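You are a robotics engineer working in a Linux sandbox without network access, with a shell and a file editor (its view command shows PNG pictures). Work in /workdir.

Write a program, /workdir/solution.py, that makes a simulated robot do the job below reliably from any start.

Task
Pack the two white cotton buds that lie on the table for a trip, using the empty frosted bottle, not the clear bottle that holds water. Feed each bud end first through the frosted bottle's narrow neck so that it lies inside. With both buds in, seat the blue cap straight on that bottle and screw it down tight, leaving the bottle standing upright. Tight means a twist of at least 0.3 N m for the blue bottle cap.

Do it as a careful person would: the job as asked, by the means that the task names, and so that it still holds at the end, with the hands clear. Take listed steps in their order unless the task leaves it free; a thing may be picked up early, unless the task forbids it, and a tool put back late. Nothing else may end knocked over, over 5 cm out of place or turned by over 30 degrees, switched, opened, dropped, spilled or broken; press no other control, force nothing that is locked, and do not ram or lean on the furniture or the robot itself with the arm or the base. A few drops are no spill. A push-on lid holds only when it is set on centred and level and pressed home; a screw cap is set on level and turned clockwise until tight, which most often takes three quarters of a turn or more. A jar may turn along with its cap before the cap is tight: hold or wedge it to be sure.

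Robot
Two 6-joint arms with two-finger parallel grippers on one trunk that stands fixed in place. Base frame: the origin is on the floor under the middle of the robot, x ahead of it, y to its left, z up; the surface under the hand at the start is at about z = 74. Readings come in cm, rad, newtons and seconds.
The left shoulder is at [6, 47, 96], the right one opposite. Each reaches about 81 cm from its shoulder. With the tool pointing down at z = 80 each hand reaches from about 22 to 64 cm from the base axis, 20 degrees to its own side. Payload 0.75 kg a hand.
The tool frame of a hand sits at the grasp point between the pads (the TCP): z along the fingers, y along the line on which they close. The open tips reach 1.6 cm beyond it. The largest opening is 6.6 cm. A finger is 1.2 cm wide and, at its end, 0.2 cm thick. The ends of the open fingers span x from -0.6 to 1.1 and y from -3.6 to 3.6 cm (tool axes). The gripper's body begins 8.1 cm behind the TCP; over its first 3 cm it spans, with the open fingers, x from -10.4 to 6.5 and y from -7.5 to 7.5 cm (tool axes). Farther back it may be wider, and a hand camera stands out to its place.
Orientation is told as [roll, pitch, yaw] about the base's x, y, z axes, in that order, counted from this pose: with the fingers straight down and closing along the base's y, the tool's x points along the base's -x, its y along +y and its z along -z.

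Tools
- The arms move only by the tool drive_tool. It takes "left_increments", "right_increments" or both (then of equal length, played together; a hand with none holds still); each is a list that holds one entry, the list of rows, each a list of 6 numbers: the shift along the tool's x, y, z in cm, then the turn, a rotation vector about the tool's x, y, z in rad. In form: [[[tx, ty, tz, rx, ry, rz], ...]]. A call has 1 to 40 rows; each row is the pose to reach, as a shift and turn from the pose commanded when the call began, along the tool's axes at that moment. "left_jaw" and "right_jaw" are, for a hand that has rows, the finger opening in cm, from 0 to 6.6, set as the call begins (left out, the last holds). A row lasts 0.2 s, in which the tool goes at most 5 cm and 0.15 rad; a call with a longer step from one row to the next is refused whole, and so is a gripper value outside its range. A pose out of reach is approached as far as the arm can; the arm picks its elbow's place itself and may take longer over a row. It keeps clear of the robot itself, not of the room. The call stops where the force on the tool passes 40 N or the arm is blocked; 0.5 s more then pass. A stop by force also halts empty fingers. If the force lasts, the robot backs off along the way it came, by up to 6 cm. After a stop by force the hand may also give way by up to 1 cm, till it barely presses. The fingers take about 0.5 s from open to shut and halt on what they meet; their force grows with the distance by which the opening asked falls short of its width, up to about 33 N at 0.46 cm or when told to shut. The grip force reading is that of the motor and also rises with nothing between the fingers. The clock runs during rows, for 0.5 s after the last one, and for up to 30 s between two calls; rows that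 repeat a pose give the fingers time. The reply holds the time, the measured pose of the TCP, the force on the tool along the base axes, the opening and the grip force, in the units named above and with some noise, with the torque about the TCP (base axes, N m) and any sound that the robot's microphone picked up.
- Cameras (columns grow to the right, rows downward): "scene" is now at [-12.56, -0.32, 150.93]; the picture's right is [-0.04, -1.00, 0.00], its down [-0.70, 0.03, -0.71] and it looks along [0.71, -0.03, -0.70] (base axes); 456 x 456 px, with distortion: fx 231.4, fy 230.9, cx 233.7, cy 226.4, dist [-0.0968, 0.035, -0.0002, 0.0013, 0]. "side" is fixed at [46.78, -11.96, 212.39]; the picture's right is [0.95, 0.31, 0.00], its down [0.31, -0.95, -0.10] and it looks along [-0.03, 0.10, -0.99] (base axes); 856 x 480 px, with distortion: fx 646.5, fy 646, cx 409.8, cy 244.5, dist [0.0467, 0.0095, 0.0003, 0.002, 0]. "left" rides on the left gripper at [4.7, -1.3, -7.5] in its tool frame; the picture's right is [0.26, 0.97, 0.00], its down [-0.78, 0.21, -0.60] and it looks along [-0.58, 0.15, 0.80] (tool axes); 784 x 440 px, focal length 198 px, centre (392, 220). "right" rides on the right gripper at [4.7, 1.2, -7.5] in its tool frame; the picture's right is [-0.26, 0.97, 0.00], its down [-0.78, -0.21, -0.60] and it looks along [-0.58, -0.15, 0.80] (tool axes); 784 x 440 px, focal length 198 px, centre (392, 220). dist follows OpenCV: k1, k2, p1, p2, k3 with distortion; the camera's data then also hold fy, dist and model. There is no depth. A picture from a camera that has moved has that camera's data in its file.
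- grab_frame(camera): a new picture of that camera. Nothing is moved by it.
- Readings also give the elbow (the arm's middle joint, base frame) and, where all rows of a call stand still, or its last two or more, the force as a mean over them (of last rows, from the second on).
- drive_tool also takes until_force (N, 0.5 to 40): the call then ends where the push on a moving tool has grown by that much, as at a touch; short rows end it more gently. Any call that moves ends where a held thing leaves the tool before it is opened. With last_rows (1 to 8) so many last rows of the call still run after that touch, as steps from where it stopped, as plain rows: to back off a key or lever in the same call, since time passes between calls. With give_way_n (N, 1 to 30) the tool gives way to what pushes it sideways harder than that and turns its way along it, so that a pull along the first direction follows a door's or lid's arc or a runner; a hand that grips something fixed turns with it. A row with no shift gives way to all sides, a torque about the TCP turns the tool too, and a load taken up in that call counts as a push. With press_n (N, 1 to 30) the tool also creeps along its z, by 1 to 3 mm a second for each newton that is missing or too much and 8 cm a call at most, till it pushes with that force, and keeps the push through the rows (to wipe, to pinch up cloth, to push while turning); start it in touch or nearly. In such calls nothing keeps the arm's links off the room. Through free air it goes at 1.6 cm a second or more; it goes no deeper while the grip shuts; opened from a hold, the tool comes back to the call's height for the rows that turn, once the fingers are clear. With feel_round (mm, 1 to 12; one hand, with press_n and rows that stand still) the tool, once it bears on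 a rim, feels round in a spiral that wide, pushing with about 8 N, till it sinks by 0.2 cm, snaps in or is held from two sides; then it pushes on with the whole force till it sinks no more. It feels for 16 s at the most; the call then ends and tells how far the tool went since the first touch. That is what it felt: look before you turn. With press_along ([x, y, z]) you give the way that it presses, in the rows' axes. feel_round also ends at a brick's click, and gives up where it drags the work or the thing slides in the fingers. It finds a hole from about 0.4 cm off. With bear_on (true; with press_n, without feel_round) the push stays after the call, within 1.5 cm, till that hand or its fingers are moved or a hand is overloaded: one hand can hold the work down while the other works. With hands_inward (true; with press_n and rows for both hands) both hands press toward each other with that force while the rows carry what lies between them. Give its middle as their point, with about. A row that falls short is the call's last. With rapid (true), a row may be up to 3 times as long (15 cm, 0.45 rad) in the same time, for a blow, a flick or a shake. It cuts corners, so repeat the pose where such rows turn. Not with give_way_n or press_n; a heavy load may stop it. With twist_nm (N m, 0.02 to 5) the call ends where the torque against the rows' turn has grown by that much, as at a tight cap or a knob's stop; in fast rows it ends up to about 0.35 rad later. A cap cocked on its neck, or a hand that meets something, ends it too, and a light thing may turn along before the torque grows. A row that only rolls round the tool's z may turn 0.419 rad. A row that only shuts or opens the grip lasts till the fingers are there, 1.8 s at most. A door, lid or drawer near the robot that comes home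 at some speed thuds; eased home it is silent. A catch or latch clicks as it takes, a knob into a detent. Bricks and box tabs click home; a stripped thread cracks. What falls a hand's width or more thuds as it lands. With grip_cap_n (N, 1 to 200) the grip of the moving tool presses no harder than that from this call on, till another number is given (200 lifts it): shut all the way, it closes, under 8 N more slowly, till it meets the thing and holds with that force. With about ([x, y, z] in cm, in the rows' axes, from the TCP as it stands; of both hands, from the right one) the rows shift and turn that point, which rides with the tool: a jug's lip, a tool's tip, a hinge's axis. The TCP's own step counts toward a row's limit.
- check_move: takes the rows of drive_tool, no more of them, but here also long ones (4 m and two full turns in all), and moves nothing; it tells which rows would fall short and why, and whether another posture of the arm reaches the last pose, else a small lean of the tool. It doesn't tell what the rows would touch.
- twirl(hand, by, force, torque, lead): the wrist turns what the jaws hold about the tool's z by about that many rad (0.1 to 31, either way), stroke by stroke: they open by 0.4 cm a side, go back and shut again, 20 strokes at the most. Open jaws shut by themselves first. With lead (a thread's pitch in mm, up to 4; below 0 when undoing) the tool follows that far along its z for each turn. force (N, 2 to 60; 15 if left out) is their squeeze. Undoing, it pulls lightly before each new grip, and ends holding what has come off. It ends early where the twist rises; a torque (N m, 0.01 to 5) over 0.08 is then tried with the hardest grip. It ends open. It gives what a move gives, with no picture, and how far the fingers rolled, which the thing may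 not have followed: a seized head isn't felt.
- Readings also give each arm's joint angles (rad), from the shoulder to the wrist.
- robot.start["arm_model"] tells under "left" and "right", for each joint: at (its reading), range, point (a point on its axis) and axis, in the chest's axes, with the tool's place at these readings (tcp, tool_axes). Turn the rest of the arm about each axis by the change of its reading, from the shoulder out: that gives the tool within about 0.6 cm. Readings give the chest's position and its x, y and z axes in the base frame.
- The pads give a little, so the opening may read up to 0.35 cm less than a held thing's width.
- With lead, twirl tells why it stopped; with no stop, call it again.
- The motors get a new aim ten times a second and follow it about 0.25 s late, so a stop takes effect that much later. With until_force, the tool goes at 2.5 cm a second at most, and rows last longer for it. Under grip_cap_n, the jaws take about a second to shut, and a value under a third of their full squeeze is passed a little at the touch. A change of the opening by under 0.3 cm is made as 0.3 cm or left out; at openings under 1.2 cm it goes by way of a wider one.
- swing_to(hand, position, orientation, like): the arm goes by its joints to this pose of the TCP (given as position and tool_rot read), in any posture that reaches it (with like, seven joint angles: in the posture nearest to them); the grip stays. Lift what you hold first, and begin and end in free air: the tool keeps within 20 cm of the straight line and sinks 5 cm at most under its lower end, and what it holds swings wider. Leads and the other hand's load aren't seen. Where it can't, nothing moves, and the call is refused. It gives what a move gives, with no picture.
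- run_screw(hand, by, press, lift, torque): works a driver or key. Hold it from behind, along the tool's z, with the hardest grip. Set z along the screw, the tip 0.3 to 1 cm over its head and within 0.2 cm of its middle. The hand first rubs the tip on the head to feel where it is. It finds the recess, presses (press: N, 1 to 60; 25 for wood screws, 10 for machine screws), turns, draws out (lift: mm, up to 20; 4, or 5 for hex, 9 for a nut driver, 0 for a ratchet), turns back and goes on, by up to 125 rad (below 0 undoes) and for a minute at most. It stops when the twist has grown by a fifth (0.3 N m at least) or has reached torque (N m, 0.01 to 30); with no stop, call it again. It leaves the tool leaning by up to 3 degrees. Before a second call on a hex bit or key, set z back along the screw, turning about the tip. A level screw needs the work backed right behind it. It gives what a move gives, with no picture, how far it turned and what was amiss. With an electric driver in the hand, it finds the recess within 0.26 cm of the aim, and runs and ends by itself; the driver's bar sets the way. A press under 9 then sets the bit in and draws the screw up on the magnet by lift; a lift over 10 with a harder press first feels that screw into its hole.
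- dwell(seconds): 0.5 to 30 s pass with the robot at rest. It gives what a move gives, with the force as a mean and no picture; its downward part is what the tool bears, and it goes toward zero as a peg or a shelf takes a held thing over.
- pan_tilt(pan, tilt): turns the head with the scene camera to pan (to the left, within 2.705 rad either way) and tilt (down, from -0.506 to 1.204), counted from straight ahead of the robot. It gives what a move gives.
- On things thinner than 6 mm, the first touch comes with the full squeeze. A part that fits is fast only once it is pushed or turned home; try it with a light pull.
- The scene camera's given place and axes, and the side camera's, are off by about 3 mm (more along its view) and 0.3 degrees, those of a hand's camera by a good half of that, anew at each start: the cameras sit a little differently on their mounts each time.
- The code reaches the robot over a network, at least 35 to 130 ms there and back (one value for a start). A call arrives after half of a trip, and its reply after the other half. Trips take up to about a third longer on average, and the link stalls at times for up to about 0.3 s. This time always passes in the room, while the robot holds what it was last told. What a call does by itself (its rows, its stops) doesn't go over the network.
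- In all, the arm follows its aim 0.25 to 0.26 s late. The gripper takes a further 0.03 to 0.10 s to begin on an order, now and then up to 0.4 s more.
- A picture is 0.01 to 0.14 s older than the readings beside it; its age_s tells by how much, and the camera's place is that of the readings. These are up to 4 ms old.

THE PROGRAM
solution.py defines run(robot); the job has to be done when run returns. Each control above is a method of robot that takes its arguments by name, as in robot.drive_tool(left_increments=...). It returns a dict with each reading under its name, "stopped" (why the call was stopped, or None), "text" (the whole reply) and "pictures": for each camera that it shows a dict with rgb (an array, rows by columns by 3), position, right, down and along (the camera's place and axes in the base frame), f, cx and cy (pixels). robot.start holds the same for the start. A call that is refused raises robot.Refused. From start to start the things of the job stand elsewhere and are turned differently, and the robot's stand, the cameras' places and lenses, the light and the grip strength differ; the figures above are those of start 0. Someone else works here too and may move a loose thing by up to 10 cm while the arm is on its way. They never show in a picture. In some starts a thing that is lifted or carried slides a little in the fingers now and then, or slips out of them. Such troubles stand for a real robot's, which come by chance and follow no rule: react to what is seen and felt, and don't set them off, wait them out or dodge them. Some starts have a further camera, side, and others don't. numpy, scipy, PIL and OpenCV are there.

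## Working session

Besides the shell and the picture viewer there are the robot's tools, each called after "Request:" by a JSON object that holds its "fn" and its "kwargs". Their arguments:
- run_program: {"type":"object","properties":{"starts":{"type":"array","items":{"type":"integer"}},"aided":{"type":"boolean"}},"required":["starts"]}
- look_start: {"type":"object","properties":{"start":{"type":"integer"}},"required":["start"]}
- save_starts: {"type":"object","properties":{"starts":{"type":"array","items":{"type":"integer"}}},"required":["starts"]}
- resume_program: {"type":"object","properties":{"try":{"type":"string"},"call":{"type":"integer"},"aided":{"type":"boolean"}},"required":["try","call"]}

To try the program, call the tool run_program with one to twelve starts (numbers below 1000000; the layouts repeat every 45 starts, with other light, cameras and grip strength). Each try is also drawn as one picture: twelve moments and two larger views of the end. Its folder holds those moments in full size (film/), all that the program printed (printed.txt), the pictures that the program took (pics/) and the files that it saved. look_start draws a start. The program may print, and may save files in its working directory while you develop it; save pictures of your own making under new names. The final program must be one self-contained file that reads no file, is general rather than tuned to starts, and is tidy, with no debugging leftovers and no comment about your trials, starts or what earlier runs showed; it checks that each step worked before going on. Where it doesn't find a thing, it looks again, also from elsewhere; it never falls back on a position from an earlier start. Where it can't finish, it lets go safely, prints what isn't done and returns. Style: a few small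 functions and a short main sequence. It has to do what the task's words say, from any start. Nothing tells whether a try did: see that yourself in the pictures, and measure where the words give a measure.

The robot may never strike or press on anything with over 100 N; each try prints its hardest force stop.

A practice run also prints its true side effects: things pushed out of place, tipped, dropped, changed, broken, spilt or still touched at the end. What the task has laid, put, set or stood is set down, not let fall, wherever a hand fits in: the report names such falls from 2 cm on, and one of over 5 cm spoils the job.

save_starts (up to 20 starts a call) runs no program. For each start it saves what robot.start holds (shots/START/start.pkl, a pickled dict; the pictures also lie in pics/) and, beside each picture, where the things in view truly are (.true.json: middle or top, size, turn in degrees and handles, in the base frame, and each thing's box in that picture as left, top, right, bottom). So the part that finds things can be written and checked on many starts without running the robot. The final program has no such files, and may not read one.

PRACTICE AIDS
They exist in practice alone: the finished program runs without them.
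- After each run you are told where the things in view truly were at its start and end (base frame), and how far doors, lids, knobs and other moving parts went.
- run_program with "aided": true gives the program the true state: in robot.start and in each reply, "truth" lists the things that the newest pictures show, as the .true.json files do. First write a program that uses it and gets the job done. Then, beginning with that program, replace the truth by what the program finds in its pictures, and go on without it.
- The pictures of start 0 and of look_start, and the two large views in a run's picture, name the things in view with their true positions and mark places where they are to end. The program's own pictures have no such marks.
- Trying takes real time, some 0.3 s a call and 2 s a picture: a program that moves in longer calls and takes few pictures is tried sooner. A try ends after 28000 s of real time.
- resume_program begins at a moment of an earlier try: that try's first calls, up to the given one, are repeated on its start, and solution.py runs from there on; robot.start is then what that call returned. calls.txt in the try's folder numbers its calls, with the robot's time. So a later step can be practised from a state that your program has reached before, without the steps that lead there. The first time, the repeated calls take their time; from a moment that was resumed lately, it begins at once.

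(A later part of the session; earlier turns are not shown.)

```bash
cd /workdir/dev && wc -l parts/*.py && cat parts/p1.py parts/p2.py
```

```text
   42 parts/dbg.py
  165 parts/p1.py
  254 parts/p2.py
   81 parts/p3.py
  237 parts/p4.py
  418 parts/p5.py
   41 parts/p6.py
 1238 total
"""Pack two cotton buds into the frosted bottle and screw its blue cap down tight.

The arms' readings are off by several degrees, so each arm first calibrates itself by
matching its camera's pictures of the table to the head camera's. All poses below are
4x4 matrices in that common frame. Lengths are in cm, angles in rad.
"""
import contextlib
import copy
import itertools

import cv2
import numpy as np
from scipy import ndimage
from scipy.optimize import least_squares
from scipy.spatial.transform import Rotation

TABLE = 74.0
AREA = (20, 76, -44, 48)                # the part of the table that is searched: x, x, y, y
UP = np.array([0.0, 0.0, 1.0])
DOWN = np.diag([-1.0, 1.0, -1.0])       # the tool's axes with the fingers straight down
TRAVEL = 29.0                           # the TCP's height over the table on long moves
TIP = 1.6                               # how far the fingertips reach beyond the TCP
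PINCH = np.array([0.2, 0.0, 1.37])      # where the fingertips hold a bud's shaft, in the tool's frame
OPEN = 6.6
TIGHT = 0.6                             # the twist to be read, in N m: 0.3 and a margin for the wrist's friction

# Round things, as (height, radius) along their outline.
BOTTLE = [(0, 2.7), (0.5, 3.0), (10.8, 3.0), (12.2, 2.65), (14.4, 1.58), (14.55, 1.78),
          (14.85, 1.78), (14.9, 1.52), (16.3, 1.52)]
RING = [(14.55, 1.78), (14.85, 1.78)]
CAP = [(0, 1.8), (1.6, 1.8)]
RIM, CAP_HEIGHT = BOTTLE[-1][0], CAP[-1][0]
CAP_GRIP = 0.45 + TIP                   # the height of the TCP over the lower edge of a cap that it holds
BUD_LENGTH, BUD_AXIS = 7.4, 0.23


class Trouble(Exception):
    """A step could not be done."""


# ---------------------------------------------------------------- poses and pictures

def turn(vector):
    return Rotation.from_rotvec(vector).as_matrix()


def turn_of(matrix):
    return Rotation.from_matrix(matrix[:3, :3]).as_rotvec()


def pose(position=(0, 0, 0), axes=np.eye(3)):
    result = np.eye(4)
    result[:3, :3], result[:3, 3] = axes, position
    return result


def aim(position, yaw, pitch=0.0, spin=0.0):
    """A tool pose: fingers down, then raised by pitch toward yaw, then spun about themselves."""
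    return pose(position, turn(yaw * UP) @ turn([0, -pitch, 0]) @ DOWN @ turn(spin * UP))


def shifted(frame, by):
    return pose(by) @ frame


def carry(frame, points):
    return np.asarray(points, float) @ frame[:3, :3].T + frame[:3, 3]


def gap(start, end):
    """The distance and the angle between two poses."""
    return length(end[:3, 3] - start[:3, 3]), length(turn_of(end @ np.linalg.inv(start)))


def length(vector):
    return np.linalg.norm(vector, axis=-1)


def heading(angle):
    return np.stack([np.cos(angle), np.sin(angle), 0 * angle], -1)


def lack(value, wanted):
    return np.maximum(0, wanted - value)


def bearing(vector):
    return np.arctan2(vector[..., 1], vector[..., 0])


def blur(image, sigma):
    return cv2.GaussianBlur(image, (0, 0), sigma)


def table_grid(step, area=AREA, height=0.0):
    x, y = np.meshgrid(np.arange(area[0], area[1], step), np.arange(area[2], area[3], step), indexing="ij")
    return np.stack([x, y, np.full_like(x, TABLE + height)], -1)


class View:
    """A picture with its camera's pose and the colour measures that the finders use."""

    def __init__(self, picture):
        axes = np.array([picture["right"], picture["down"], picture["along"]], float).T
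        self.pose = pose(picture["position"], Rotation.from_matrix(axes).as_matrix())
        self.focal = np.array([picture["f"], picture.get("fy", picture["f"])], float)
        self.centre = np.array([picture["cx"], picture["cy"]], float)
        self.lens = np.array(picture.get("dist", np.zeros(5)), float)
        self.rgb = np.asarray(picture["rgb"])[..., :3]
        red, green, blue = np.moveaxis(self.rgb.astype(np.float32), -1, 0)
        soft_red, soft_green, soft_blue = (blur(c, 0.8) for c in (red, green, blue))
        wood = (soft_red > 1.45 * soft_green) & (soft_red > 1.6 * soft_blue) & (soft_red > 45)
        level = np.median(red[wood]) if wood.any() else 140.0
        self.wood = wood.astype(np.float32)
        self.grain = np.log(green + 0.3 * red + 10)
        self.white = (0.35 * green + 0.65 * blue - 0.28 * red) / level
        self.pale = (green + blue + 6) / (2 * red + 20)
        self.blue = (0.5 * (green + blue) - red) / (0.5 * (green + blue) + 30)
        self.open = np.ones_like(red)

    @property
    def eye(self):
        return self.pose[:3, 3]

    def moved(self, change):
        """The same picture with the camera shifted and turned about itself."""
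        other = copy.copy(self)
        other.pose = pose(self.eye + change[:3], turn(change[3:]) @ self.pose[:3, :3])
        return other

    def project(self, points):
        local = (np.asarray(points, float) - self.eye) @ self.pose[:3, :3]
        x, y = np.moveaxis(local[..., :2] / np.maximum(local[..., 2:], 1e-2), -1, 0)
        if self.lens.any():
            k1, k2, p1, p2, k3 = self.lens
            r2 = np.minimum(x * x + y * y, 4)
            k = 1 + r2 * (k1 + r2 * (k2 + r2 * k3))
            x, y = (x * k + 2 * p1 * x * y + p2 * (r2 + 2 * x * x),
                    y * k + 2 * p2 * x * y + p1 * (r2 + 2 * y * y))
        return np.clip(np.stack([x, y], -1) * self.focal + self.centre - 0.5, -3e3, 3e3)

    def sample(self, image, points):
        return lookup(image, self.project(points))

    def pixel_size(self, point):
        return length(point - self.eye) / self.focal[0]

    def hide(self, points):
        """Mark what the hull of these points covers as not to be looked at."""
        cv2.fillConvexPoly(self.open, cv2.convexHull(np.round(self.project(points)).astype(np.int32)), 0)

    def hide_balls(self, middles, radii):
        corners = np.array([p for p in itertools.product((-1, 0, 1), repeat=3) if any(p)])
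        for middle, radius in zip(middles, radii):
            if (middle - self.eye) @ self.pose[:3, 2] > radius + 1:
                self.hide(middle + radius * corners / length(corners)[:, None])


def lookup(image, pixels):
    """The image's values at any array of pixel places; zero outside it."""
    flat = pixels.reshape(-1, 2).astype(np.float32)
    rows = np.resize(flat, (-(-len(flat) // 1024), 1024, 2))
    return cv2.remap(image, rows, None, cv2.INTER_LINEAR).ravel()[:len(flat)].reshape(pixels.shape[:-1])


# ---------------------------------------------------------------- the arms

UPPER_ARM, FOREARM, HAND = np.array([5.955, 0, 30.0]), 30.0, 19.98
WRIST_TO_TOOL = np.array([[0.0, 0, 1], [0, 1, 0], [-1, 0, 0]])
JOINT_LOW = np.array([-2.9, -1.7, 0.45, -2.9, -1.75, -2.93])
JOINT_HIGH = np.array([2.9, 1.18, 2.95, 2.9, 2.1, 2.93])
# A finger as slices: (z, least x, most x, thickness).
FINGER = [(1.7, -0.45, 0.9, 0.35), (-4.3, -1.7, 2.3, 1.4), (-5.7, -1.9, 3.0, 1.8), (-7.0, -1.9, 2.6, 2.2)]
# The hand as balls in the tool frame: (x, y, z, radius).
HAND_BALLS = np.array([(0.4, -2.8, -4.5, 2.7), (0.4, 2.8, -4.5, 2.7), (4.8, 0, -8.3, 2.6), (0, -5.2, -10, 2.9),
                       (0, 5.2, -10, 2.9), (0, 0, -10, 3.2), (-4.5, 0, -12, 3), (-7.8, 0, -11.5, 3.4),
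                       (0, 0, -15, 3.8), (0, 0, -20, 3.8)])


def finger_points(opening, side):
    return np.array([[x, side * (opening / 2 + y), z] for z, low, high, thick in FINGER
                     for x in (low, high) for y in (-0.05, thick)])


class Link:
    """The robot with its latest readings."""

    def __init__(self, robot):
        self.robot, self.readings = robot, robot.start

    def call(self, name, **arguments):
        try:
            self.readings = getattr(self.robot, name)(**arguments)
        except self.robot.Refused as refusal:
            raise Trouble(f"{name} was refused: {refusal}") from None
        return self.readings

    def picture(self, camera):
        return View(self.robot.grab_frame(camera=camera)["pictures"][camera])


class Arm:
    """One arm: its kinematics, its calibration, and moves that allow for sag and friction."""

    def __init__(self, link, name):
        self.link, self.name = link, name
        self.side = 1 if name == "right" else -1
        start = link.robot.start
        self.shoulder = np.add(start["arm_model"][name]["point"][1], start["chest position"])
        self.error = np.zeros(15)       # joint offsets, base shift, camera shift, camera turn
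        self.aimed = self.joints        # the joint angles of the commanded pose

    def reading(self, key):
        return self.link.readings[f"{self.name}_{key}"]

    @property
    def opening(self):
        return self.reading("gripper_width")

    @property
    def joints(self):
        return np.delete(self.reading("joint angles"), 2)

    def chain(self, q):
        """The elbow, the wrist and the tool's pose of the ideal arm."""
        upper = turn(self.side * q[0] * UP) @ turn([0, q[1], 0])
        fore = upper @ turn([0, q[2] - np.pi / 2, 0])
        hand = fore @ turn([self.side * q[3], 0, 0]) @ turn([0, q[4], 0]) @ turn([self.side * q[5], 0, 0])
        elbow = self.shoulder + upper @ UPPER_ARM
        wrist = elbow + FOREARM * fore[:, 0]
        return elbow, wrist, pose(wrist + HAND * hand[:, 0], hand @ WRIST_TO_TOOL)

    def correction(self, q, error):
        """What turns a pose as it is read into the true one."""
        return pose(error[6:9]) @ self.chain(q + error[:6])[2] @ np.linalg.inv(self.chain(q)[2])

    def camera_pose(self, read, q, error):
        return self.correction(q, error) @ read @ pose(error[9:12], turn(error[12:]))

    @property
    def pose(self):
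        axes = Rotation.from_euler("xyz", self.reading("tool_rot")).as_matrix() @ DOWN
        return self.correction(self.joints, self.error) @ pose(self.reading("position"), axes)

    def solve(self, goal):
        """The joint readings that put the tool truly at the goal; a straight wrist is kept from rolling."""
        wrist = goal[:3, 3] - HAND * goal[:3, 2] - self.shoulder - self.error[6:9]
        reach, upper = length(wrist), length(UPPER_ARM)
        lift = np.arctan2(wrist[2], length(wrist[:2]))
        at_shoulder, at_wrist = (np.arccos(np.clip((reach ** 2 + a * a - b * b) / (2 * reach * a), -1, 1))
                                 for a, b in ((upper, FOREARM), (FOREARM, upper)))
        lean, dip = np.arctan2(UPPER_ARM[2], UPPER_ARM[0]) - lift - at_shoulder, at_wrist - lift
        hand = (turn(bearing(wrist) * UP) @ turn([0, dip, 0])).T @ goal[:3, :3] @ WRIST_TO_TOOL.T
        _, across, up = hand[:, 0]
        roll = np.arctan2(-across * up, max(up * up, 0.04 - across * across))
        rest = turn([-roll, 0, 0]) @ hand
        q = [self.side * bearing(wrist), lean, dip - lean + np.pi / 2, self.side * roll,
             np.arctan2(-rest[2, 0], rest[0, 0]), self.side * np.arctan2(-rest[1, 2], rest[1, 1])]
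        return q - self.error[:6]

    def reaches(self, goal):
        q = self.solve(goal)
        return bool(np.all(q > JOINT_LOW) and np.all(q < JOINT_HIGH))

    def toward(self, point):
        return bearing(point - self.shoulder - self.error[6:9])

    def distance(self, point):
        return length((point - self.shoulder - self.error[6:9])[..., :2])

    def facing(self, point, pitch=0.0, spin=0.0):
        """A tool pose at the point that lies in the arm's own plane."""
        return aim(point, self.toward(point), pitch, spin)

    def balls(self, tool):
        """The arm and its hand as balls, with the tool at this pose."""
        elbow, wrist, _ = self.chain(self.solve(tool) + self.error[:6])
        limbs = np.r_[np.linspace(self.shoulder, elbow, 9), np.linspace(elbow, wrist, 11)] + self.error[6:9]
        return np.r_[carry(tool, HAND_BALLS[:, :3]), limbs], np.r_[HAND_BALLS[:, 3], [3.2] * len(limbs)]

    def slack(self, q):
        """How far each joint sags from its command, and how far friction holds it back."""
        elbow, wrist, tool = self.chain(q)
        e, w, t = (np.array([elbow, wrist, tool[:3, 3]]) - self.shoulder) @ heading(self.side * q[0]) / 100
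        sag = [0, -7 * e - 35 * w - 11 * t, -22 * (w - e) - 1.5 * (t - e), 0, -10 * (t - w), 0]
        return np.array(sag) / 1000, np.array([2.5, 8 + 21 * t, 6.5, 2.5, 4, 3.5]) / 1000

    def drive(self, rows, jaw=None, **options):
        """Command a list of joint angles, one to a row."""
        back = np.linalg.inv(self.chain(self.aimed)[2])
        steps = [back @ self.chain(q)[2] for q in rows]
        options[f"{self.name}_increments"] = [[[*step[:3, 3].tolist(), *turn_of(step).tolist()] for step in steps]]
        if jaw is not None:
            options[f"{self.name}_jaw"] = float(jaw)
        reply = self.link.call("drive_tool", **options)
        self.aimed = rows[-1]
        if reply["stopped"] or "out of reach" in reply["text"]:
            self.resync()
            raise Trouble(f"the {self.name} arm fell short: {(reply['stopped'] or 'out of reach').split(';')[0]}")

    def resync(self):
        """Estimate the commanded pose after the robot has changed it by itself."""
        self.aimed = self.joints + self.slack(self.joints)[0]

    def grip(self, jaw, rows=5, **options):
        self.drive([self.aimed] * rows, jaw, **options)
        return self.opening

    def nudge(self, ahead=0.0, roll=0.0, rows=5, jaw=None, **options):
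        """Move along and about the fingers' own axis, from whatever pose is commanded."""
        steps = [[0, 0, ahead * part, 0, 0, roll * part] for part in np.linspace(0, 1, rows + 1)[1:].tolist()]
        if jaw is not None:
            options[f"{self.name}_jaw"] = jaw
        reply = self.link.call("drive_tool", **{f"{self.name}_increments": [steps]}, **options)
        self.resync()
        return reply

    def swing(self, goal):
        """Go by the joints through free air; this also sets the commanded pose exactly."""
        q = self.solve(goal)
        sag, friction = self.slack(q)
        q = q + sag + friction * np.clip((q - self.joints) / 0.02, -1, 1)
        command = self.chain(q)[2]
        angles = Rotation.from_matrix(command[:3, :3] @ DOWN).as_euler("xyz")
        reply = self.link.call("swing_to", hand=self.name, position=command[:3, 3].tolist(),
                               orientation=angles.tolist(), like=np.insert(q, 2, 0).tolist())
        self.aimed = q
        if reply["stopped"]:
            self.resync()
            raise Trouble(f"the {self.name} arm was stopped: {reply['stopped']}")

    def path(self, start, goal, count):
        """Poses on a straight line; seen from the arm's plane, their axes change as by evenly turning joints."""
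        joints = np.linspace(self.solve(start), self.solve(goal), count + 1) + self.error[:6]
        tools = [shifted(self.chain(q)[2], self.error[6:9]) for q in joints]
        return [pose(place, turn((self.toward(place) - self.toward(tool[:3, 3])) * UP) @ tool[:3, :3])
                for tool, place in zip(tools, np.linspace(start[:3, 3], goal[:3, 3], count + 1))]

    def line(self, goal, step=4.0, jaw=None):
        """Go in a straight line, at most step cm a row."""
        rough = self.path(self.pose, goal, 8)
        far, angle = 8 * np.max([gap(a, b) for a, b in zip(rough, rough[1:])], 0)
        count = int(max(2, np.ceil(far / step), np.ceil(angle / 0.11)))
        path, rows = [self.solve(p) for p in self.path(self.pose, goal, count)], []
        sag, friction = self.slack(self.joints)
        drag = np.clip((self.aimed - self.joints - sag) / friction, -1, 1)
        for before, q in zip(path, path[1:]):
            sag, friction = self.slack(q)
            drag = np.clip(drag + (q - before) / 0.002, -1, 1)
            rows.append(q + sag + friction * drag)
        rows = [(self.aimed + rows[0]) / 2] + rows + rows[-1:] * 2
        for i in range(0, len(rows), 40):
            self.drive(rows[i:i + 40], jaw)
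        note("line", self.name, goal[:3, 3], "err", self.pose[:3, 3] - goal[:3, 3], gap(self.pose, goal)[1], "q", self.joints)  # DBG

    def settle(self, goal, within=0.08, tries=6):
        """Close in on a pose nearby, winding each joint through its friction first."""
        for _ in range(tries):
            far, angle = gap(self.pose, goal)
            if far < within and angle < 0.012:
                break
            need = self.solve(goal) - self.solve(self.pose)
            sag, friction = self.slack(self.joints)
            way = np.sign(need) * (abs(need) > within * np.array([0.006, 0.006, 0.01, 0.02, 0.02, 0.04]))
            pull = (self.aimed - self.joints - sag) * way
            change = np.clip(need * abs(way) + way * np.maximum(0, 0.8 * friction - pull), -0.06, 0.06)
            self.drive([self.aimed + 0.5 * change] + [self.aimed + change] * 3)
            note("  settle", self.pose[:3, 3] - goal[:3, 3], gap(self.pose, goal)[1], "need", need * 1000, "pull", pull * 1000, "fr", friction[1] * 1000)  # DBG
        return gap(self.pose, goal)[0]

    def go(self, goal, step=1.5, jaw=None, within=0.08):
        self.line(goal, step, jaw)
        if self.settle(goal, within) > 0.6:
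            raise Trouble(f"the {self.name} hand did not get to its place")

    def above(self, goal, height=TRAVEL):
        """The pose over the goal at a height above the table, drawn in as far as the reach demands."""
        top = pose([*goal[:2, 3], max(goal[2, 3], TABLE + height)], goal[:3, :3])
        tops = [shifted(top, -back * heading(self.toward(goal[:3, 3]))) for back in range(16)]
        return next((p for p in tops if self.reaches(p)), top)

    def rise(self, jaw=None):
        if self.pose[2, 3] < TABLE + TRAVEL - 4:
            self.line(self.above(self.pose), 2.5, jaw)

    def travel(self, goal, jaw=None):
        """Go up, across at a safe height, and down to the goal."""
        self.rise()
        self.line(self.above(goal))
        self.line(goal, 2.0, jaw)

    def look(self):
        """A picture from the hand's camera, with its true pose and the fingers masked."""
        self.link.call("dwell", seconds=0.5)
        view = self.link.picture(self.name)
        view.read, view.joints, view.tool = view.pose, self.joints, self.pose
        view.pose = self.camera_pose(view.read, view.joints, self.error)
        for side in (1, -1):
            points = carry(view.tool, finger_points(self.opening, side))
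            for i in range(0, len(points) - 4, 4):
                view.hide(points[i:i + 8])
        keep(view, self.name)  # DBG
        return view

    def polar(self, azimuth, radius, height, pitch=0.0, spin=0.0, skew=0.0):
        """A pose given from the arm's own shoulder; the same numbers suit both arms."""
        place = self.shoulder + radius * heading(self.side * azimuth)
        return aim([*place[:2], TABLE + height], self.side * (azimuth + skew), pitch, self.side * spin)

    def park(self):
        """Go to the arm's own side, out of the other's way and of the head's view."""
        rest = self.polar(0.0, 28, 38)
        if gap(self.pose, rest)[0] > 4:
            self.rise()
            if self.pose[2, 2] > -0.7:
                self.line(rest)
            self.swing(rest)
```

```bash
cd /workdir/dev && cat parts/p5.py parts/p6.py
```

```text
# ---------------------------------------------------------------- looking about

# Hand poses for pictures of the table: azimuth, radius, height, pitch, spin, skew.
CALIBRATION_SPOTS = [(0.5, 40, 26), (0.9, 50, 26, 0, 1.2), (0.9, 54, 26, 0, -1.5), (0.8, 62, 28, 0.7, 2.8),
                     (0.9, 60, 30, 0.8, 1.5, 0.4), (0.35, 33, 26, 0, -1.0)]
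SEARCH_SPOTS = [(0.2, 36, 28), (0.8, 36, 28), (0.9, 52, 27), (0.6, 64, 29, 0.7, 2.8)]


class Cell:
    """The two arms and the head, with what is known of the job so far."""

    def __init__(self, robot):
        self.link = Link(robot)
        self.left, self.right = self.arms = Arm(self.link, "left"), Arm(self.link, "right")
        self.head = None        # the true pose of the head's camera
        self.bottle = None      # where the bottle was last seen
        self.packed = 0
        self.holding = {}       # for a hand that holds something: what it is, and the pose at which it took it

    def other(self, arm):
        return self.left if arm is self.right else self.right

    def park(self):
        for arm in self.arms:
            arm.park()

    def overview(self):
        view = self.link.picture("scene")
        view.pose = self.head
        for arm in self.arms:
            view.hide_balls(*arm.balls(arm.pose))
        keep(view, "scene")  # DBG
        return view

    def views(self):
        """Pictures of the table: from the head first, then from several places with each hand."""
        self.park()
        yield self.overview()
        for arm in self.arms:
            for spot in SEARCH_SPOTS:
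                arm.swing(arm.polar(*spot))
                yield arm.look()
            arm.park()

    def search(self, finder, name):
        for view in self.views():
            found = finder(view)
            if found is not None:
                self.park()
                return found
        raise Trouble(f"{name} was not found")

    def without_bottle(self, view):
        view.hide(self.bottle + outline([(z, r + 0.5) for z, r in BOTTLE], view.eye - self.bottle)[0])
        return view


def calibrate(cell):
    """Find the errors of both arms' readings from pictures of the table."""
    cell.park()
    cell.link.call("pan_tilt", pan=0.0, tilt=0.85)
    overview, views = cell.link.picture("scene"), []
    keep(overview, "scene")  # DBG
    for arm in cell.arms:
        for spot in CALIBRATION_SPOTS:
            arm.swing(arm.polar(*spot))
            views.append(arm.look())
        arm.park()
    views, spread, agreement = align(overview, views)
    note("agreement", agreement)  # DBG
    cell.head = views[0].pose
    for arm, own in zip(cell.arms, np.arange(1, len(views)).reshape(2, -1)):
        own = own[agreement[own] > 0.55]
        if len(own) < 4 or fit_errors(arm, [views[i] for i in own], spread[own]) > 0.3:
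            raise Trouble(f"the {arm.name} arm could not be calibrated")
        note("error", arm.name, np.degrees(arm.error[:6]), arm.error[6:])  # DBG


def watch_bottle(cell, arm):
    """Bring a hand's camera near the bottle and measure where it stands; gives the picture."""
    for _ in range(3):
        back = -heading(arm.toward(cell.bottle))
        spots = [arm.facing(cell.bottle + (RIM + 9) * UP + far * back, pitch)
                 for far in (9, 13, 17, 21, 25) for pitch in (0.25, 0.5, 0.75)]
        arm.line(next(filter(arm.reaches, spots), spots[-1]))
        view, expected = arm.look(), cell.bottle
        if length(see_bottle(cell, view) - expected) < 3:
            return view
    raise Trouble("the bottle does not stay in its place")


def see_bottle(cell, view, within=np.inf):
    place = find_bottle(view, cell.bottle)
    if place is None or length(place - cell.bottle) > within:
        raise Trouble("the bottle is not seen where it stood")
    cell.bottle = place
    return place


# ---------------------------------------------------------------- the bottle

BODY_GRIP = 9.7                         # the height at which the bottle is held
LEVEL = np.pi / 2                       # the pitch of a level hand


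def in_reach(cell, places, margin=0.0):
    """Whether the right hand gets over a bottle there and both hands get to it level."""
    return ((abs(cell.right.distance(places) - 48.5) < 6.5 - margin) & (places[..., 0] > 33 + margin)
            & (abs(cell.left.distance(places) - 62.5) < 12 - margin))


def clearance(arm, tool, bottle):
    """How near the arm comes to the bottle on its way down to a pose."""
    nearest = []
    for step in arm.path(arm.above(tool), tool, 4):
        middles, radii = arm.balls(step)
        on_axis = bottle + np.clip(middles[:, 2:] - TABLE, 0, RIM - 3) * UP
        nearest.append((length(middles - on_axis) - radii - 3).min())
    return min(nearest)


def choose_place(cell, views, first, others):
    """A free place for the bottle, away from the things to be picked, and how high to carry it there."""
    step, area = 0.5, (18, 80, -36, 28)
    grid = table_grid(step, area)
    seen, wood = (np.array([v.sample(getattr(v, name), grid) > 0.5 for v in views]) for name in ("open", "wood"))
    free = seen.any(0) & ~(seen & ~wood).any(0) | (length(grid - cell.bottle) < 4.5)
    for thing in [first] + others:
        free &= length((grid - thing)[..., :2]) > 2.5
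    room = ndimage.distance_transform_edt(free) * step
    places = grid[in_reach(cell, grid, 1.0)]
    ways = (np.linspace(cell.bottle, places, 30)[..., :2] - area[::2]) / step
    room = ndimage.map_coordinates(room, np.moveaxis(ways, -1, 0), order=1, mode="nearest")
    cost = (0.05 * length(places - cell.bottle) + 10 * lack(room[-1], 4.5) + 0.5 * lack(room.min(0), 4)
            + 3 * lack(length(places - first), 12) + sum(0.3 * lack(length(places - t), 16) for t in [first] + others))
    best = cost.argmin()
    note("place", places[best], cost[best], room[-1, best], room[:, best].min())  # DBG
    picture("free", free * 255)  # DBG
    return places[best], 1.6 if room[:, best].min() > 3.7 else 3.8


def side_grip(arm, place, back=0.0):
    """The pose that holds a bottle at this place from the side, along the edge of the robot's stand if near it."""
    yaw = arm.toward(place) if place[0] > 33 else arm.side * LEVEL
    return aim(place + BODY_GRIP * UP, yaw, LEVEL - (0.25 if arm.name == "right" else 0.12)) @ pose([0, 0, -back])


def check_bottle(cell):
    """Make sure from the head that the bottle has not been moved."""
    view = cell.overview()
    near = find_round(view, view.pale, BOTTLE, around(cell.bottle, 2.7), 0.25, 0.3)
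    note("check", [(p - cell.bottle, s) for p, s in near])  # DBG
    if not near or length(near[0][0] - cell.bottle) > 1.2:
        raise Trouble("the bottle has been moved")


def grip_bottle(cell, arm):
    """Move in on the bottle's body from the side and shut the fingers on it."""
    arm.travel(side_grip(arm, cell.bottle, 6.5), OPEN)
    for back in (5.0, 0.0):
        arm.go(side_grip(arm, cell.bottle, back), 0.7, within=0.2)
        check_bottle(cell)
    arm.look()  # DBG
    cell.holding[arm] = "bottle", side_grip(arm, cell.bottle)
    opening = arm.grip(0, 9, grip_cap_n=18)
    note("bottle grip", opening, arm.reading("finger_force"))  # DBG
    if opening < 5.2:
        raise Trouble("the fingers did not shut on the bottle")


def release_bottle(cell, arm):
    arm.grip(OPEN)
    del cell.holding[arm]
    arm.line(arm.pose @ pose([0, 0, -6.5]), 1.0)
    arm.park()


def move_bottle(cell, first, others):
    """Carry the bottle, just over the table, to where both hands can work on it."""
    overview = cell.overview()
    arm = cell.right if 38 < cell.right.distance(cell.bottle) < 76 else cell.left
    views = [overview, watch_bottle(cell, arm)]
    place, lift = choose_place(cell, [cell.without_bottle(v) for v in views], first, others)
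    grip_bottle(cell, arm)
    start = arm.pose
    end = shifted(side_grip(arm, place), (start[2, 3] - TABLE - BODY_GRIP) * UP)
    arm.line(shifted(start, lift * UP), 0.5)
    arm.line(shifted(end, lift * UP), 1.2)
    cell.overview()  # DBG
    arm.line(shifted(end, -0.15 * UP), 0.4)
    cell.bottle = place
    release_bottle(cell, arm)
    see_bottle(cell, cell.overview())


def make_room(cell, plan, first, others):
    """Move the bottle if it is out of reach or in the way of the next grasp."""
    if not in_reach(cell, cell.bottle) or plan() is None:
        move_bottle(cell, first, others)


def best_grasp(cell, options):
    """Of (arm, pose, cost) options, the cheapest that is in reach and clear of the bottle."""
    rated = []
    for arm, tool, cost in options:
        if arm.reaches(tool) and arm.reaches(arm.above(tool)):
            room, q = clearance(arm, tool, cell.bottle), arm.solve(tool)
            far_side = carry(tool, HAND_BALLS[:, :3])[:, 0].max()
            if room > 1.0:
                rated.append((cost + lack(room, 4) + 5 * lack(q[2], 0.8) + 0.1 * abs(q[5]) + 0.5 * lack(62, far_side), arm, tool))
    return min(rated, key=lambda option: option[0])[1:] if rated else None


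def hover(cell, thing, plan, finder, jaw, last):
    """Bring a hand down to last cm over its grasp, following the thing if it is not where it was."""
    arm, tool = plan(thing, None) or (None, None)
    for _ in range(4):
        if arm is None:
            break
        if gap(arm.pose, arm.above(tool, 8))[0] > 12:
            arm.travel(arm.above(tool, 8), jaw)
        elif gap(arm.pose, tool)[1] > 0.3:
            arm.line(arm.above(arm.pose, 8))
            arm.travel(arm.above(tool, 8), jaw)
        else:
            arm.line(arm.above(tool, 8), 2.0, jaw)
        thing = finder(arm.look(), thing)
        arm, tool = thing is not None and plan(thing, arm) or (None, None)
        if arm and gap(arm.pose, arm.above(tool, 8))[0] < 1.5 and gap(arm.pose, tool)[1] < 0.2:
            arm.go(shifted(tool, last * UP), 1.0, within=0.12)
            again = finder(arm.look(), thing)
            if again is not None and length(np.ravel(again)[:3] - np.ravel(thing)[:3]) < 0.7:
                return arm, tool
    raise Trouble("the hand could not be brought over the thing to pick")


# ---------------------------------------------------------------- the buds

def bud_grasp(cell, bud, arm=None):
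    """A pinch near one end of the bud; for a far bud the hand leans, and may turn it as it shuts."""
    middle, along = bud
    options = []
    for hand, way, (pitch, skew) in itertools.product(
            [arm] if arm else cell.arms, (along, -along),
            [(0, 0)] + list(itertools.product((0.2, 0.35, 0.5, 0.6), (0, -0.35, 0.35, -0.7, 0.7)))):
        tool = aim(middle - 1.8 * way, bearing(way) + skew, pitch, np.pi)
        options.append((hand, tool @ pose(-PINCH), 12 * pitch + 3 * abs(skew) + 0.02 * hand.distance(middle)))
    return best_grasp(cell, options)


def nearest_bud(cell, view, near=None):
    buds = find_buds(cell.without_bottle(view), None if near is None else near[0])
    return min(buds, key=lambda bud: 0 if near is None else length(bud[0] - near[0]), default=None)


def pick_bud(cell, bud):
    """Pinch a bud off the table; gives the arm, and the bud's free end and direction in its tool frame."""
    arm, tool = hover(cell, bud, lambda b, a: bud_grasp(cell, b, a), lambda v, b: nearest_bud(cell, v, b), 3.0, 1.5)
    note("bud grasp", arm.name, tool[:3, 3], tool[:3, 0], tool[:3, 2])  # DBG
    arm.line(shifted(tool, -0.35 * UP), 0.4)
    note("on table", arm.pose[:3, 3] - tool[:3, 3], arm.reading("wrist_force"))  # DBG
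    opening = arm.grip(0, grip_cap_n=200)
    note("pinched", arm.pose[:3, 3] - tool[:3, 3], arm.opening, arm.reading("finger_force"))  # DBG
    if not 0.15 < opening < 0.7:
        raise Trouble("the fingers did not shut on the bud")
    cell.holding[arm] = "bud", tool
    lean = np.arccos(np.clip(-tool[2, 2], -1, 1))
    along = np.array([np.cos(lean), 0, np.sin(lean)])
    arm.line(arm.above(tool, 5), 0.7)
    view = arm.look()
    tip, _ = find_held_bud(view, view.white, view.tool, along, 2, 0.1)
    return arm, PINCH + along * ((tip - PINCH) @ along), along


def over_neck(cell, arm, tip, along, height):
    """The pose that holds the bud upright with its free end so high over the middle of the neck."""
    pitch = LEVEL - max(np.arctan2(along[2], along[0]), -0.1)
    return arm.facing(cell.bottle + (RIM + height) * UP, pitch) @ pose(-tip)


def feed_bud(cell, arm, tip, along):
    """Lower the bud's end into the neck while the other hand's camera watches, and let it slide in."""
    watcher = cell.other(arm)
    arm.travel(shifted(over_neck(cell, arm, tip, along, 3.0), -6 * heading(arm.toward(cell.bottle))))
    before = watch_bottle(cell, watcher)
    for _ in range(4):
        arm.go(over_neck(cell, arm, tip, along, 2.5), 1.0, within=0.15)
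        view, free = watcher.look(), length(tip - PINCH)
        see_bottle(cell, view, 1.0)
        end, along = find_held_bud(view, thin_changes(view, before), arm.pose, along, 1, 0.7)
        tip = end + along * lack(length(end - PINCH), free)
        miss = carry(arm.pose, tip) - cell.bottle - RIM * UP
        note("miss", miss, arm.pose[:3, :3] @ along)  # DBG
        if length(miss[:2]) < 0.45 and (arm.pose[:3, :3] @ along)[2] < -0.97:
            break
    else:
        raise Trouble("the bud could not be brought over the neck")
    depth = carry(arm.pose, PINCH)[2] - TABLE - RIM - 1.8
    arm.line(shifted(arm.pose, depth * arm.pose[:3, :3] @ along), 0.6)
    see_bottle(cell, watcher.look(), 0.6)
    if arm.opening < 0.15:
        raise Trouble("the bud has left the fingers")
    arm.grip(2.0)
    del cell.holding[arm]
    watcher.look()  # DBG
    watcher.park()
    arm.park()


def pack_bud(cell):
    cell.bottle = cell.search(find_bottle, "the frosted bottle")
    bud = cell.search(lambda view: nearest_bud(cell, view), "a cotton bud")
    view = cell.without_bottle(cell.overview())
    others = [b[0] for b in find_buds(view)] + [c for c in [find_cap(view)] if c is not None]
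    make_room(cell, lambda: bud_grasp(cell, bud), bud[0], others)
    feed_bud(cell, *pick_bud(cell, bud))
    cell.packed += 1


# ---------------------------------------------------------------- the cap

def cap_grasp(cell, cap):
    spins = np.arange(-7, 8) * 0.39
    return best_grasp(cell, [(cell.right, cell.right.facing(cap + CAP_GRIP * UP, 0, spin), 0) for spin in spins])


def pick_cap(cell, cap):
    arm, tool = hover(cell, cap, lambda c, _: cap_grasp(cell, c), find_cap, 5.6, 2.5)
    arm.go(tool, 0.5)
    opening = arm.grip(0, 9, grip_cap_n=15)
    note("cap grip", opening, arm.reading("finger_force"), arm.pose[:3, 3] - tool[:3, 3])  # DBG
    if abs(opening - 3.5) > 0.4:
        raise Trouble("the fingers did not shut on the cap")
    cell.holding[arm] = "cap", tool
    arm.line(arm.above(tool, 6), 0.8)


def seat_cap(cell):
    """Centre the cap over the neck by the hand's camera and press it on; gives the TCP's height at the rim."""
    arm, spin = cell.right, -2.1
    for _ in range(3):
        lookout = arm.facing(cell.bottle + (RIM + CAP_GRIP) * UP, 0, spin) @ pose([-4.7, -1.2, -4])
        arm.line(lookout, 2.0)
        view = arm.look()
        cell.bottle = find_ring(view, cell.bottle)
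        cap = np.linalg.inv(view.tool) @ find_held_cap(view)
        rim = arm.facing(cell.bottle + RIM * UP, 0, spin) @ pose(-cap[:3, 3])
        arm.line(shifted(rim, 1.5 * UP), 1.0)
        arm.go(shifted(rim, 0.4 * UP), 0.3, within=0.07)
        arm.look()  # DBG
        note("over", arm.pose[:3, 3] - rim[:3, 3])  # DBG
        arm.line(shifted(rim, -0.4 * UP), 0.15)
        note("down", arm.pose[:3, 3] - rim[:3, 3], arm.reading("wrist_force"))  # DBG
        arm.nudge(roll=-0.6, rows=15, press_n=5)
        note("pressed", arm.pose[:3, 3] - rim[:3, 3], arm.reading("wrist_force"))  # DBG
        arm.look()  # DBG
        if rim[2, 3] - arm.pose[2, 3] < 0.5:
            arm.nudge(press_n=8, feel_round=4)
            note("felt", arm.pose[:3, 3] - rim[:3, 3], arm.reading("wrist_force"))  # DBG
            arm.look()  # DBG
        if rim[2, 3] - arm.pose[2, 3] > 0.5:
            return rim[2, 3]
        arm.nudge(ahead=-4, rows=8)
    raise Trouble("the cap did not go onto the neck")


def stroke(arm):
    """Turn the cap clockwise as far as the wrist goes; tells whether it has come up tight."""
    room = 2.5 - arm.joints[5]
    if not arm.nudge(roll=room, rows=int(np.clip(room / 0.13, 2, 40)), press_n=4, twist_nm=0.25)["stopped"]:
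        return False
    while arm.joints[5] < 2.85:
        note("twist", arm.joints[5], arm.reading("wrist_torque")[2])  # DBG
        if arm.reading("wrist_torque")[2] > TIGHT:
            return True
        if arm.nudge(roll=0.03, rows=2)["stopped"]:
            break
    return False


def screw_cap(cell, rim_height):
    """Screw the seated cap down, stroke by stroke, and let go of it."""
    arm = cell.right
    for _ in range(4):
        arm.nudge(jaw=0, grip_cap_n=200)
        tight = stroke(arm)
        note("stroke", tight, rim_height - arm.pose[2, 3], arm.joints[5], arm.reading("wrist_torque"))  # DBG
        arm.look()  # DBG
        cell.holding.pop(arm, None)
        arm.nudge(roll=-0.03 * tight, rows=2)
        arm.nudge(jaw=5.6)
        if tight:
            break
        arm.nudge(roll=-3.0, rows=12)
    arm.nudge(ahead=-4, jaw=OPEN)
    if not tight:
        raise Trouble("the cap did not come up tight")


def close_bottle(cell):
    left, right = cell.arms
    cell.bottle = cell.search(find_bottle, "the frosted bottle")
    cap = cell.search(find_cap, "the blue cap")
    make_room(cell, lambda: cap_grasp(cell, cap), cap, [])
    watch_bottle(cell, left)
    left.park()
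    pick_cap(cell, cap)
    right.rise()
    right.line(right.above(right.facing(cell.bottle + 20 * UP - 15 * heading(right.toward(cell.bottle)), 0, -2.1)))
    grip_bottle(cell, left)
    left.line(shifted(left.pose, -0.4 * UP), 0.2)
    screw_cap(cell, seat_cap(cell))
    right.park()
    release_bottle(cell, left)
    watch_bottle(cell, right)
    right.park()


# ---------------------------------------------------------------- the job

def let_go(cell):
    """Set down what the hands hold, open them and take them clear."""
    for arm in (cell.right, cell.left):
        thing, place = cell.holding.get(arm, (None, None))
        if thing == "bottle":
            release_bottle(cell, arm)
        cell.holding.pop(arm, None)
        if thing in ("bud", "cap") and arm.opening > 0.15:
            if cell.other(arm) not in cell.holding:
                cell.other(arm).park()
            with contextlib.suppress(Trouble):
                arm.travel(place)
        arm.grip(OPEN)
        arm.park()


def attempt(cell, step, tries=5):
    """Do a step, starting it afresh when it goes wrong; tells whether it worked."""
    for _ in range(tries):
        try:
            step(cell)
            return True
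        except Trouble as trouble:
            note("TROUBLE", trouble)  # DBG
            print(trouble)
            let_go(cell)
    return False


def run(robot):
    cell = Cell(robot)
    steps = [(calibrate, "calibrating the arms"), (pack_bud, "packing the first bud"),
             (pack_bud, "packing the second bud"), (close_bottle, "screwing the cap on")]
    for i, (step, _) in enumerate(steps):
        note("STEP", _)  # DBG
        if not attempt(cell, step):
            print("Not done:", ", ".join(name for _, name in steps[i:]))
            return
    print("Both buds are in the bottle and the cap is tight.")
```

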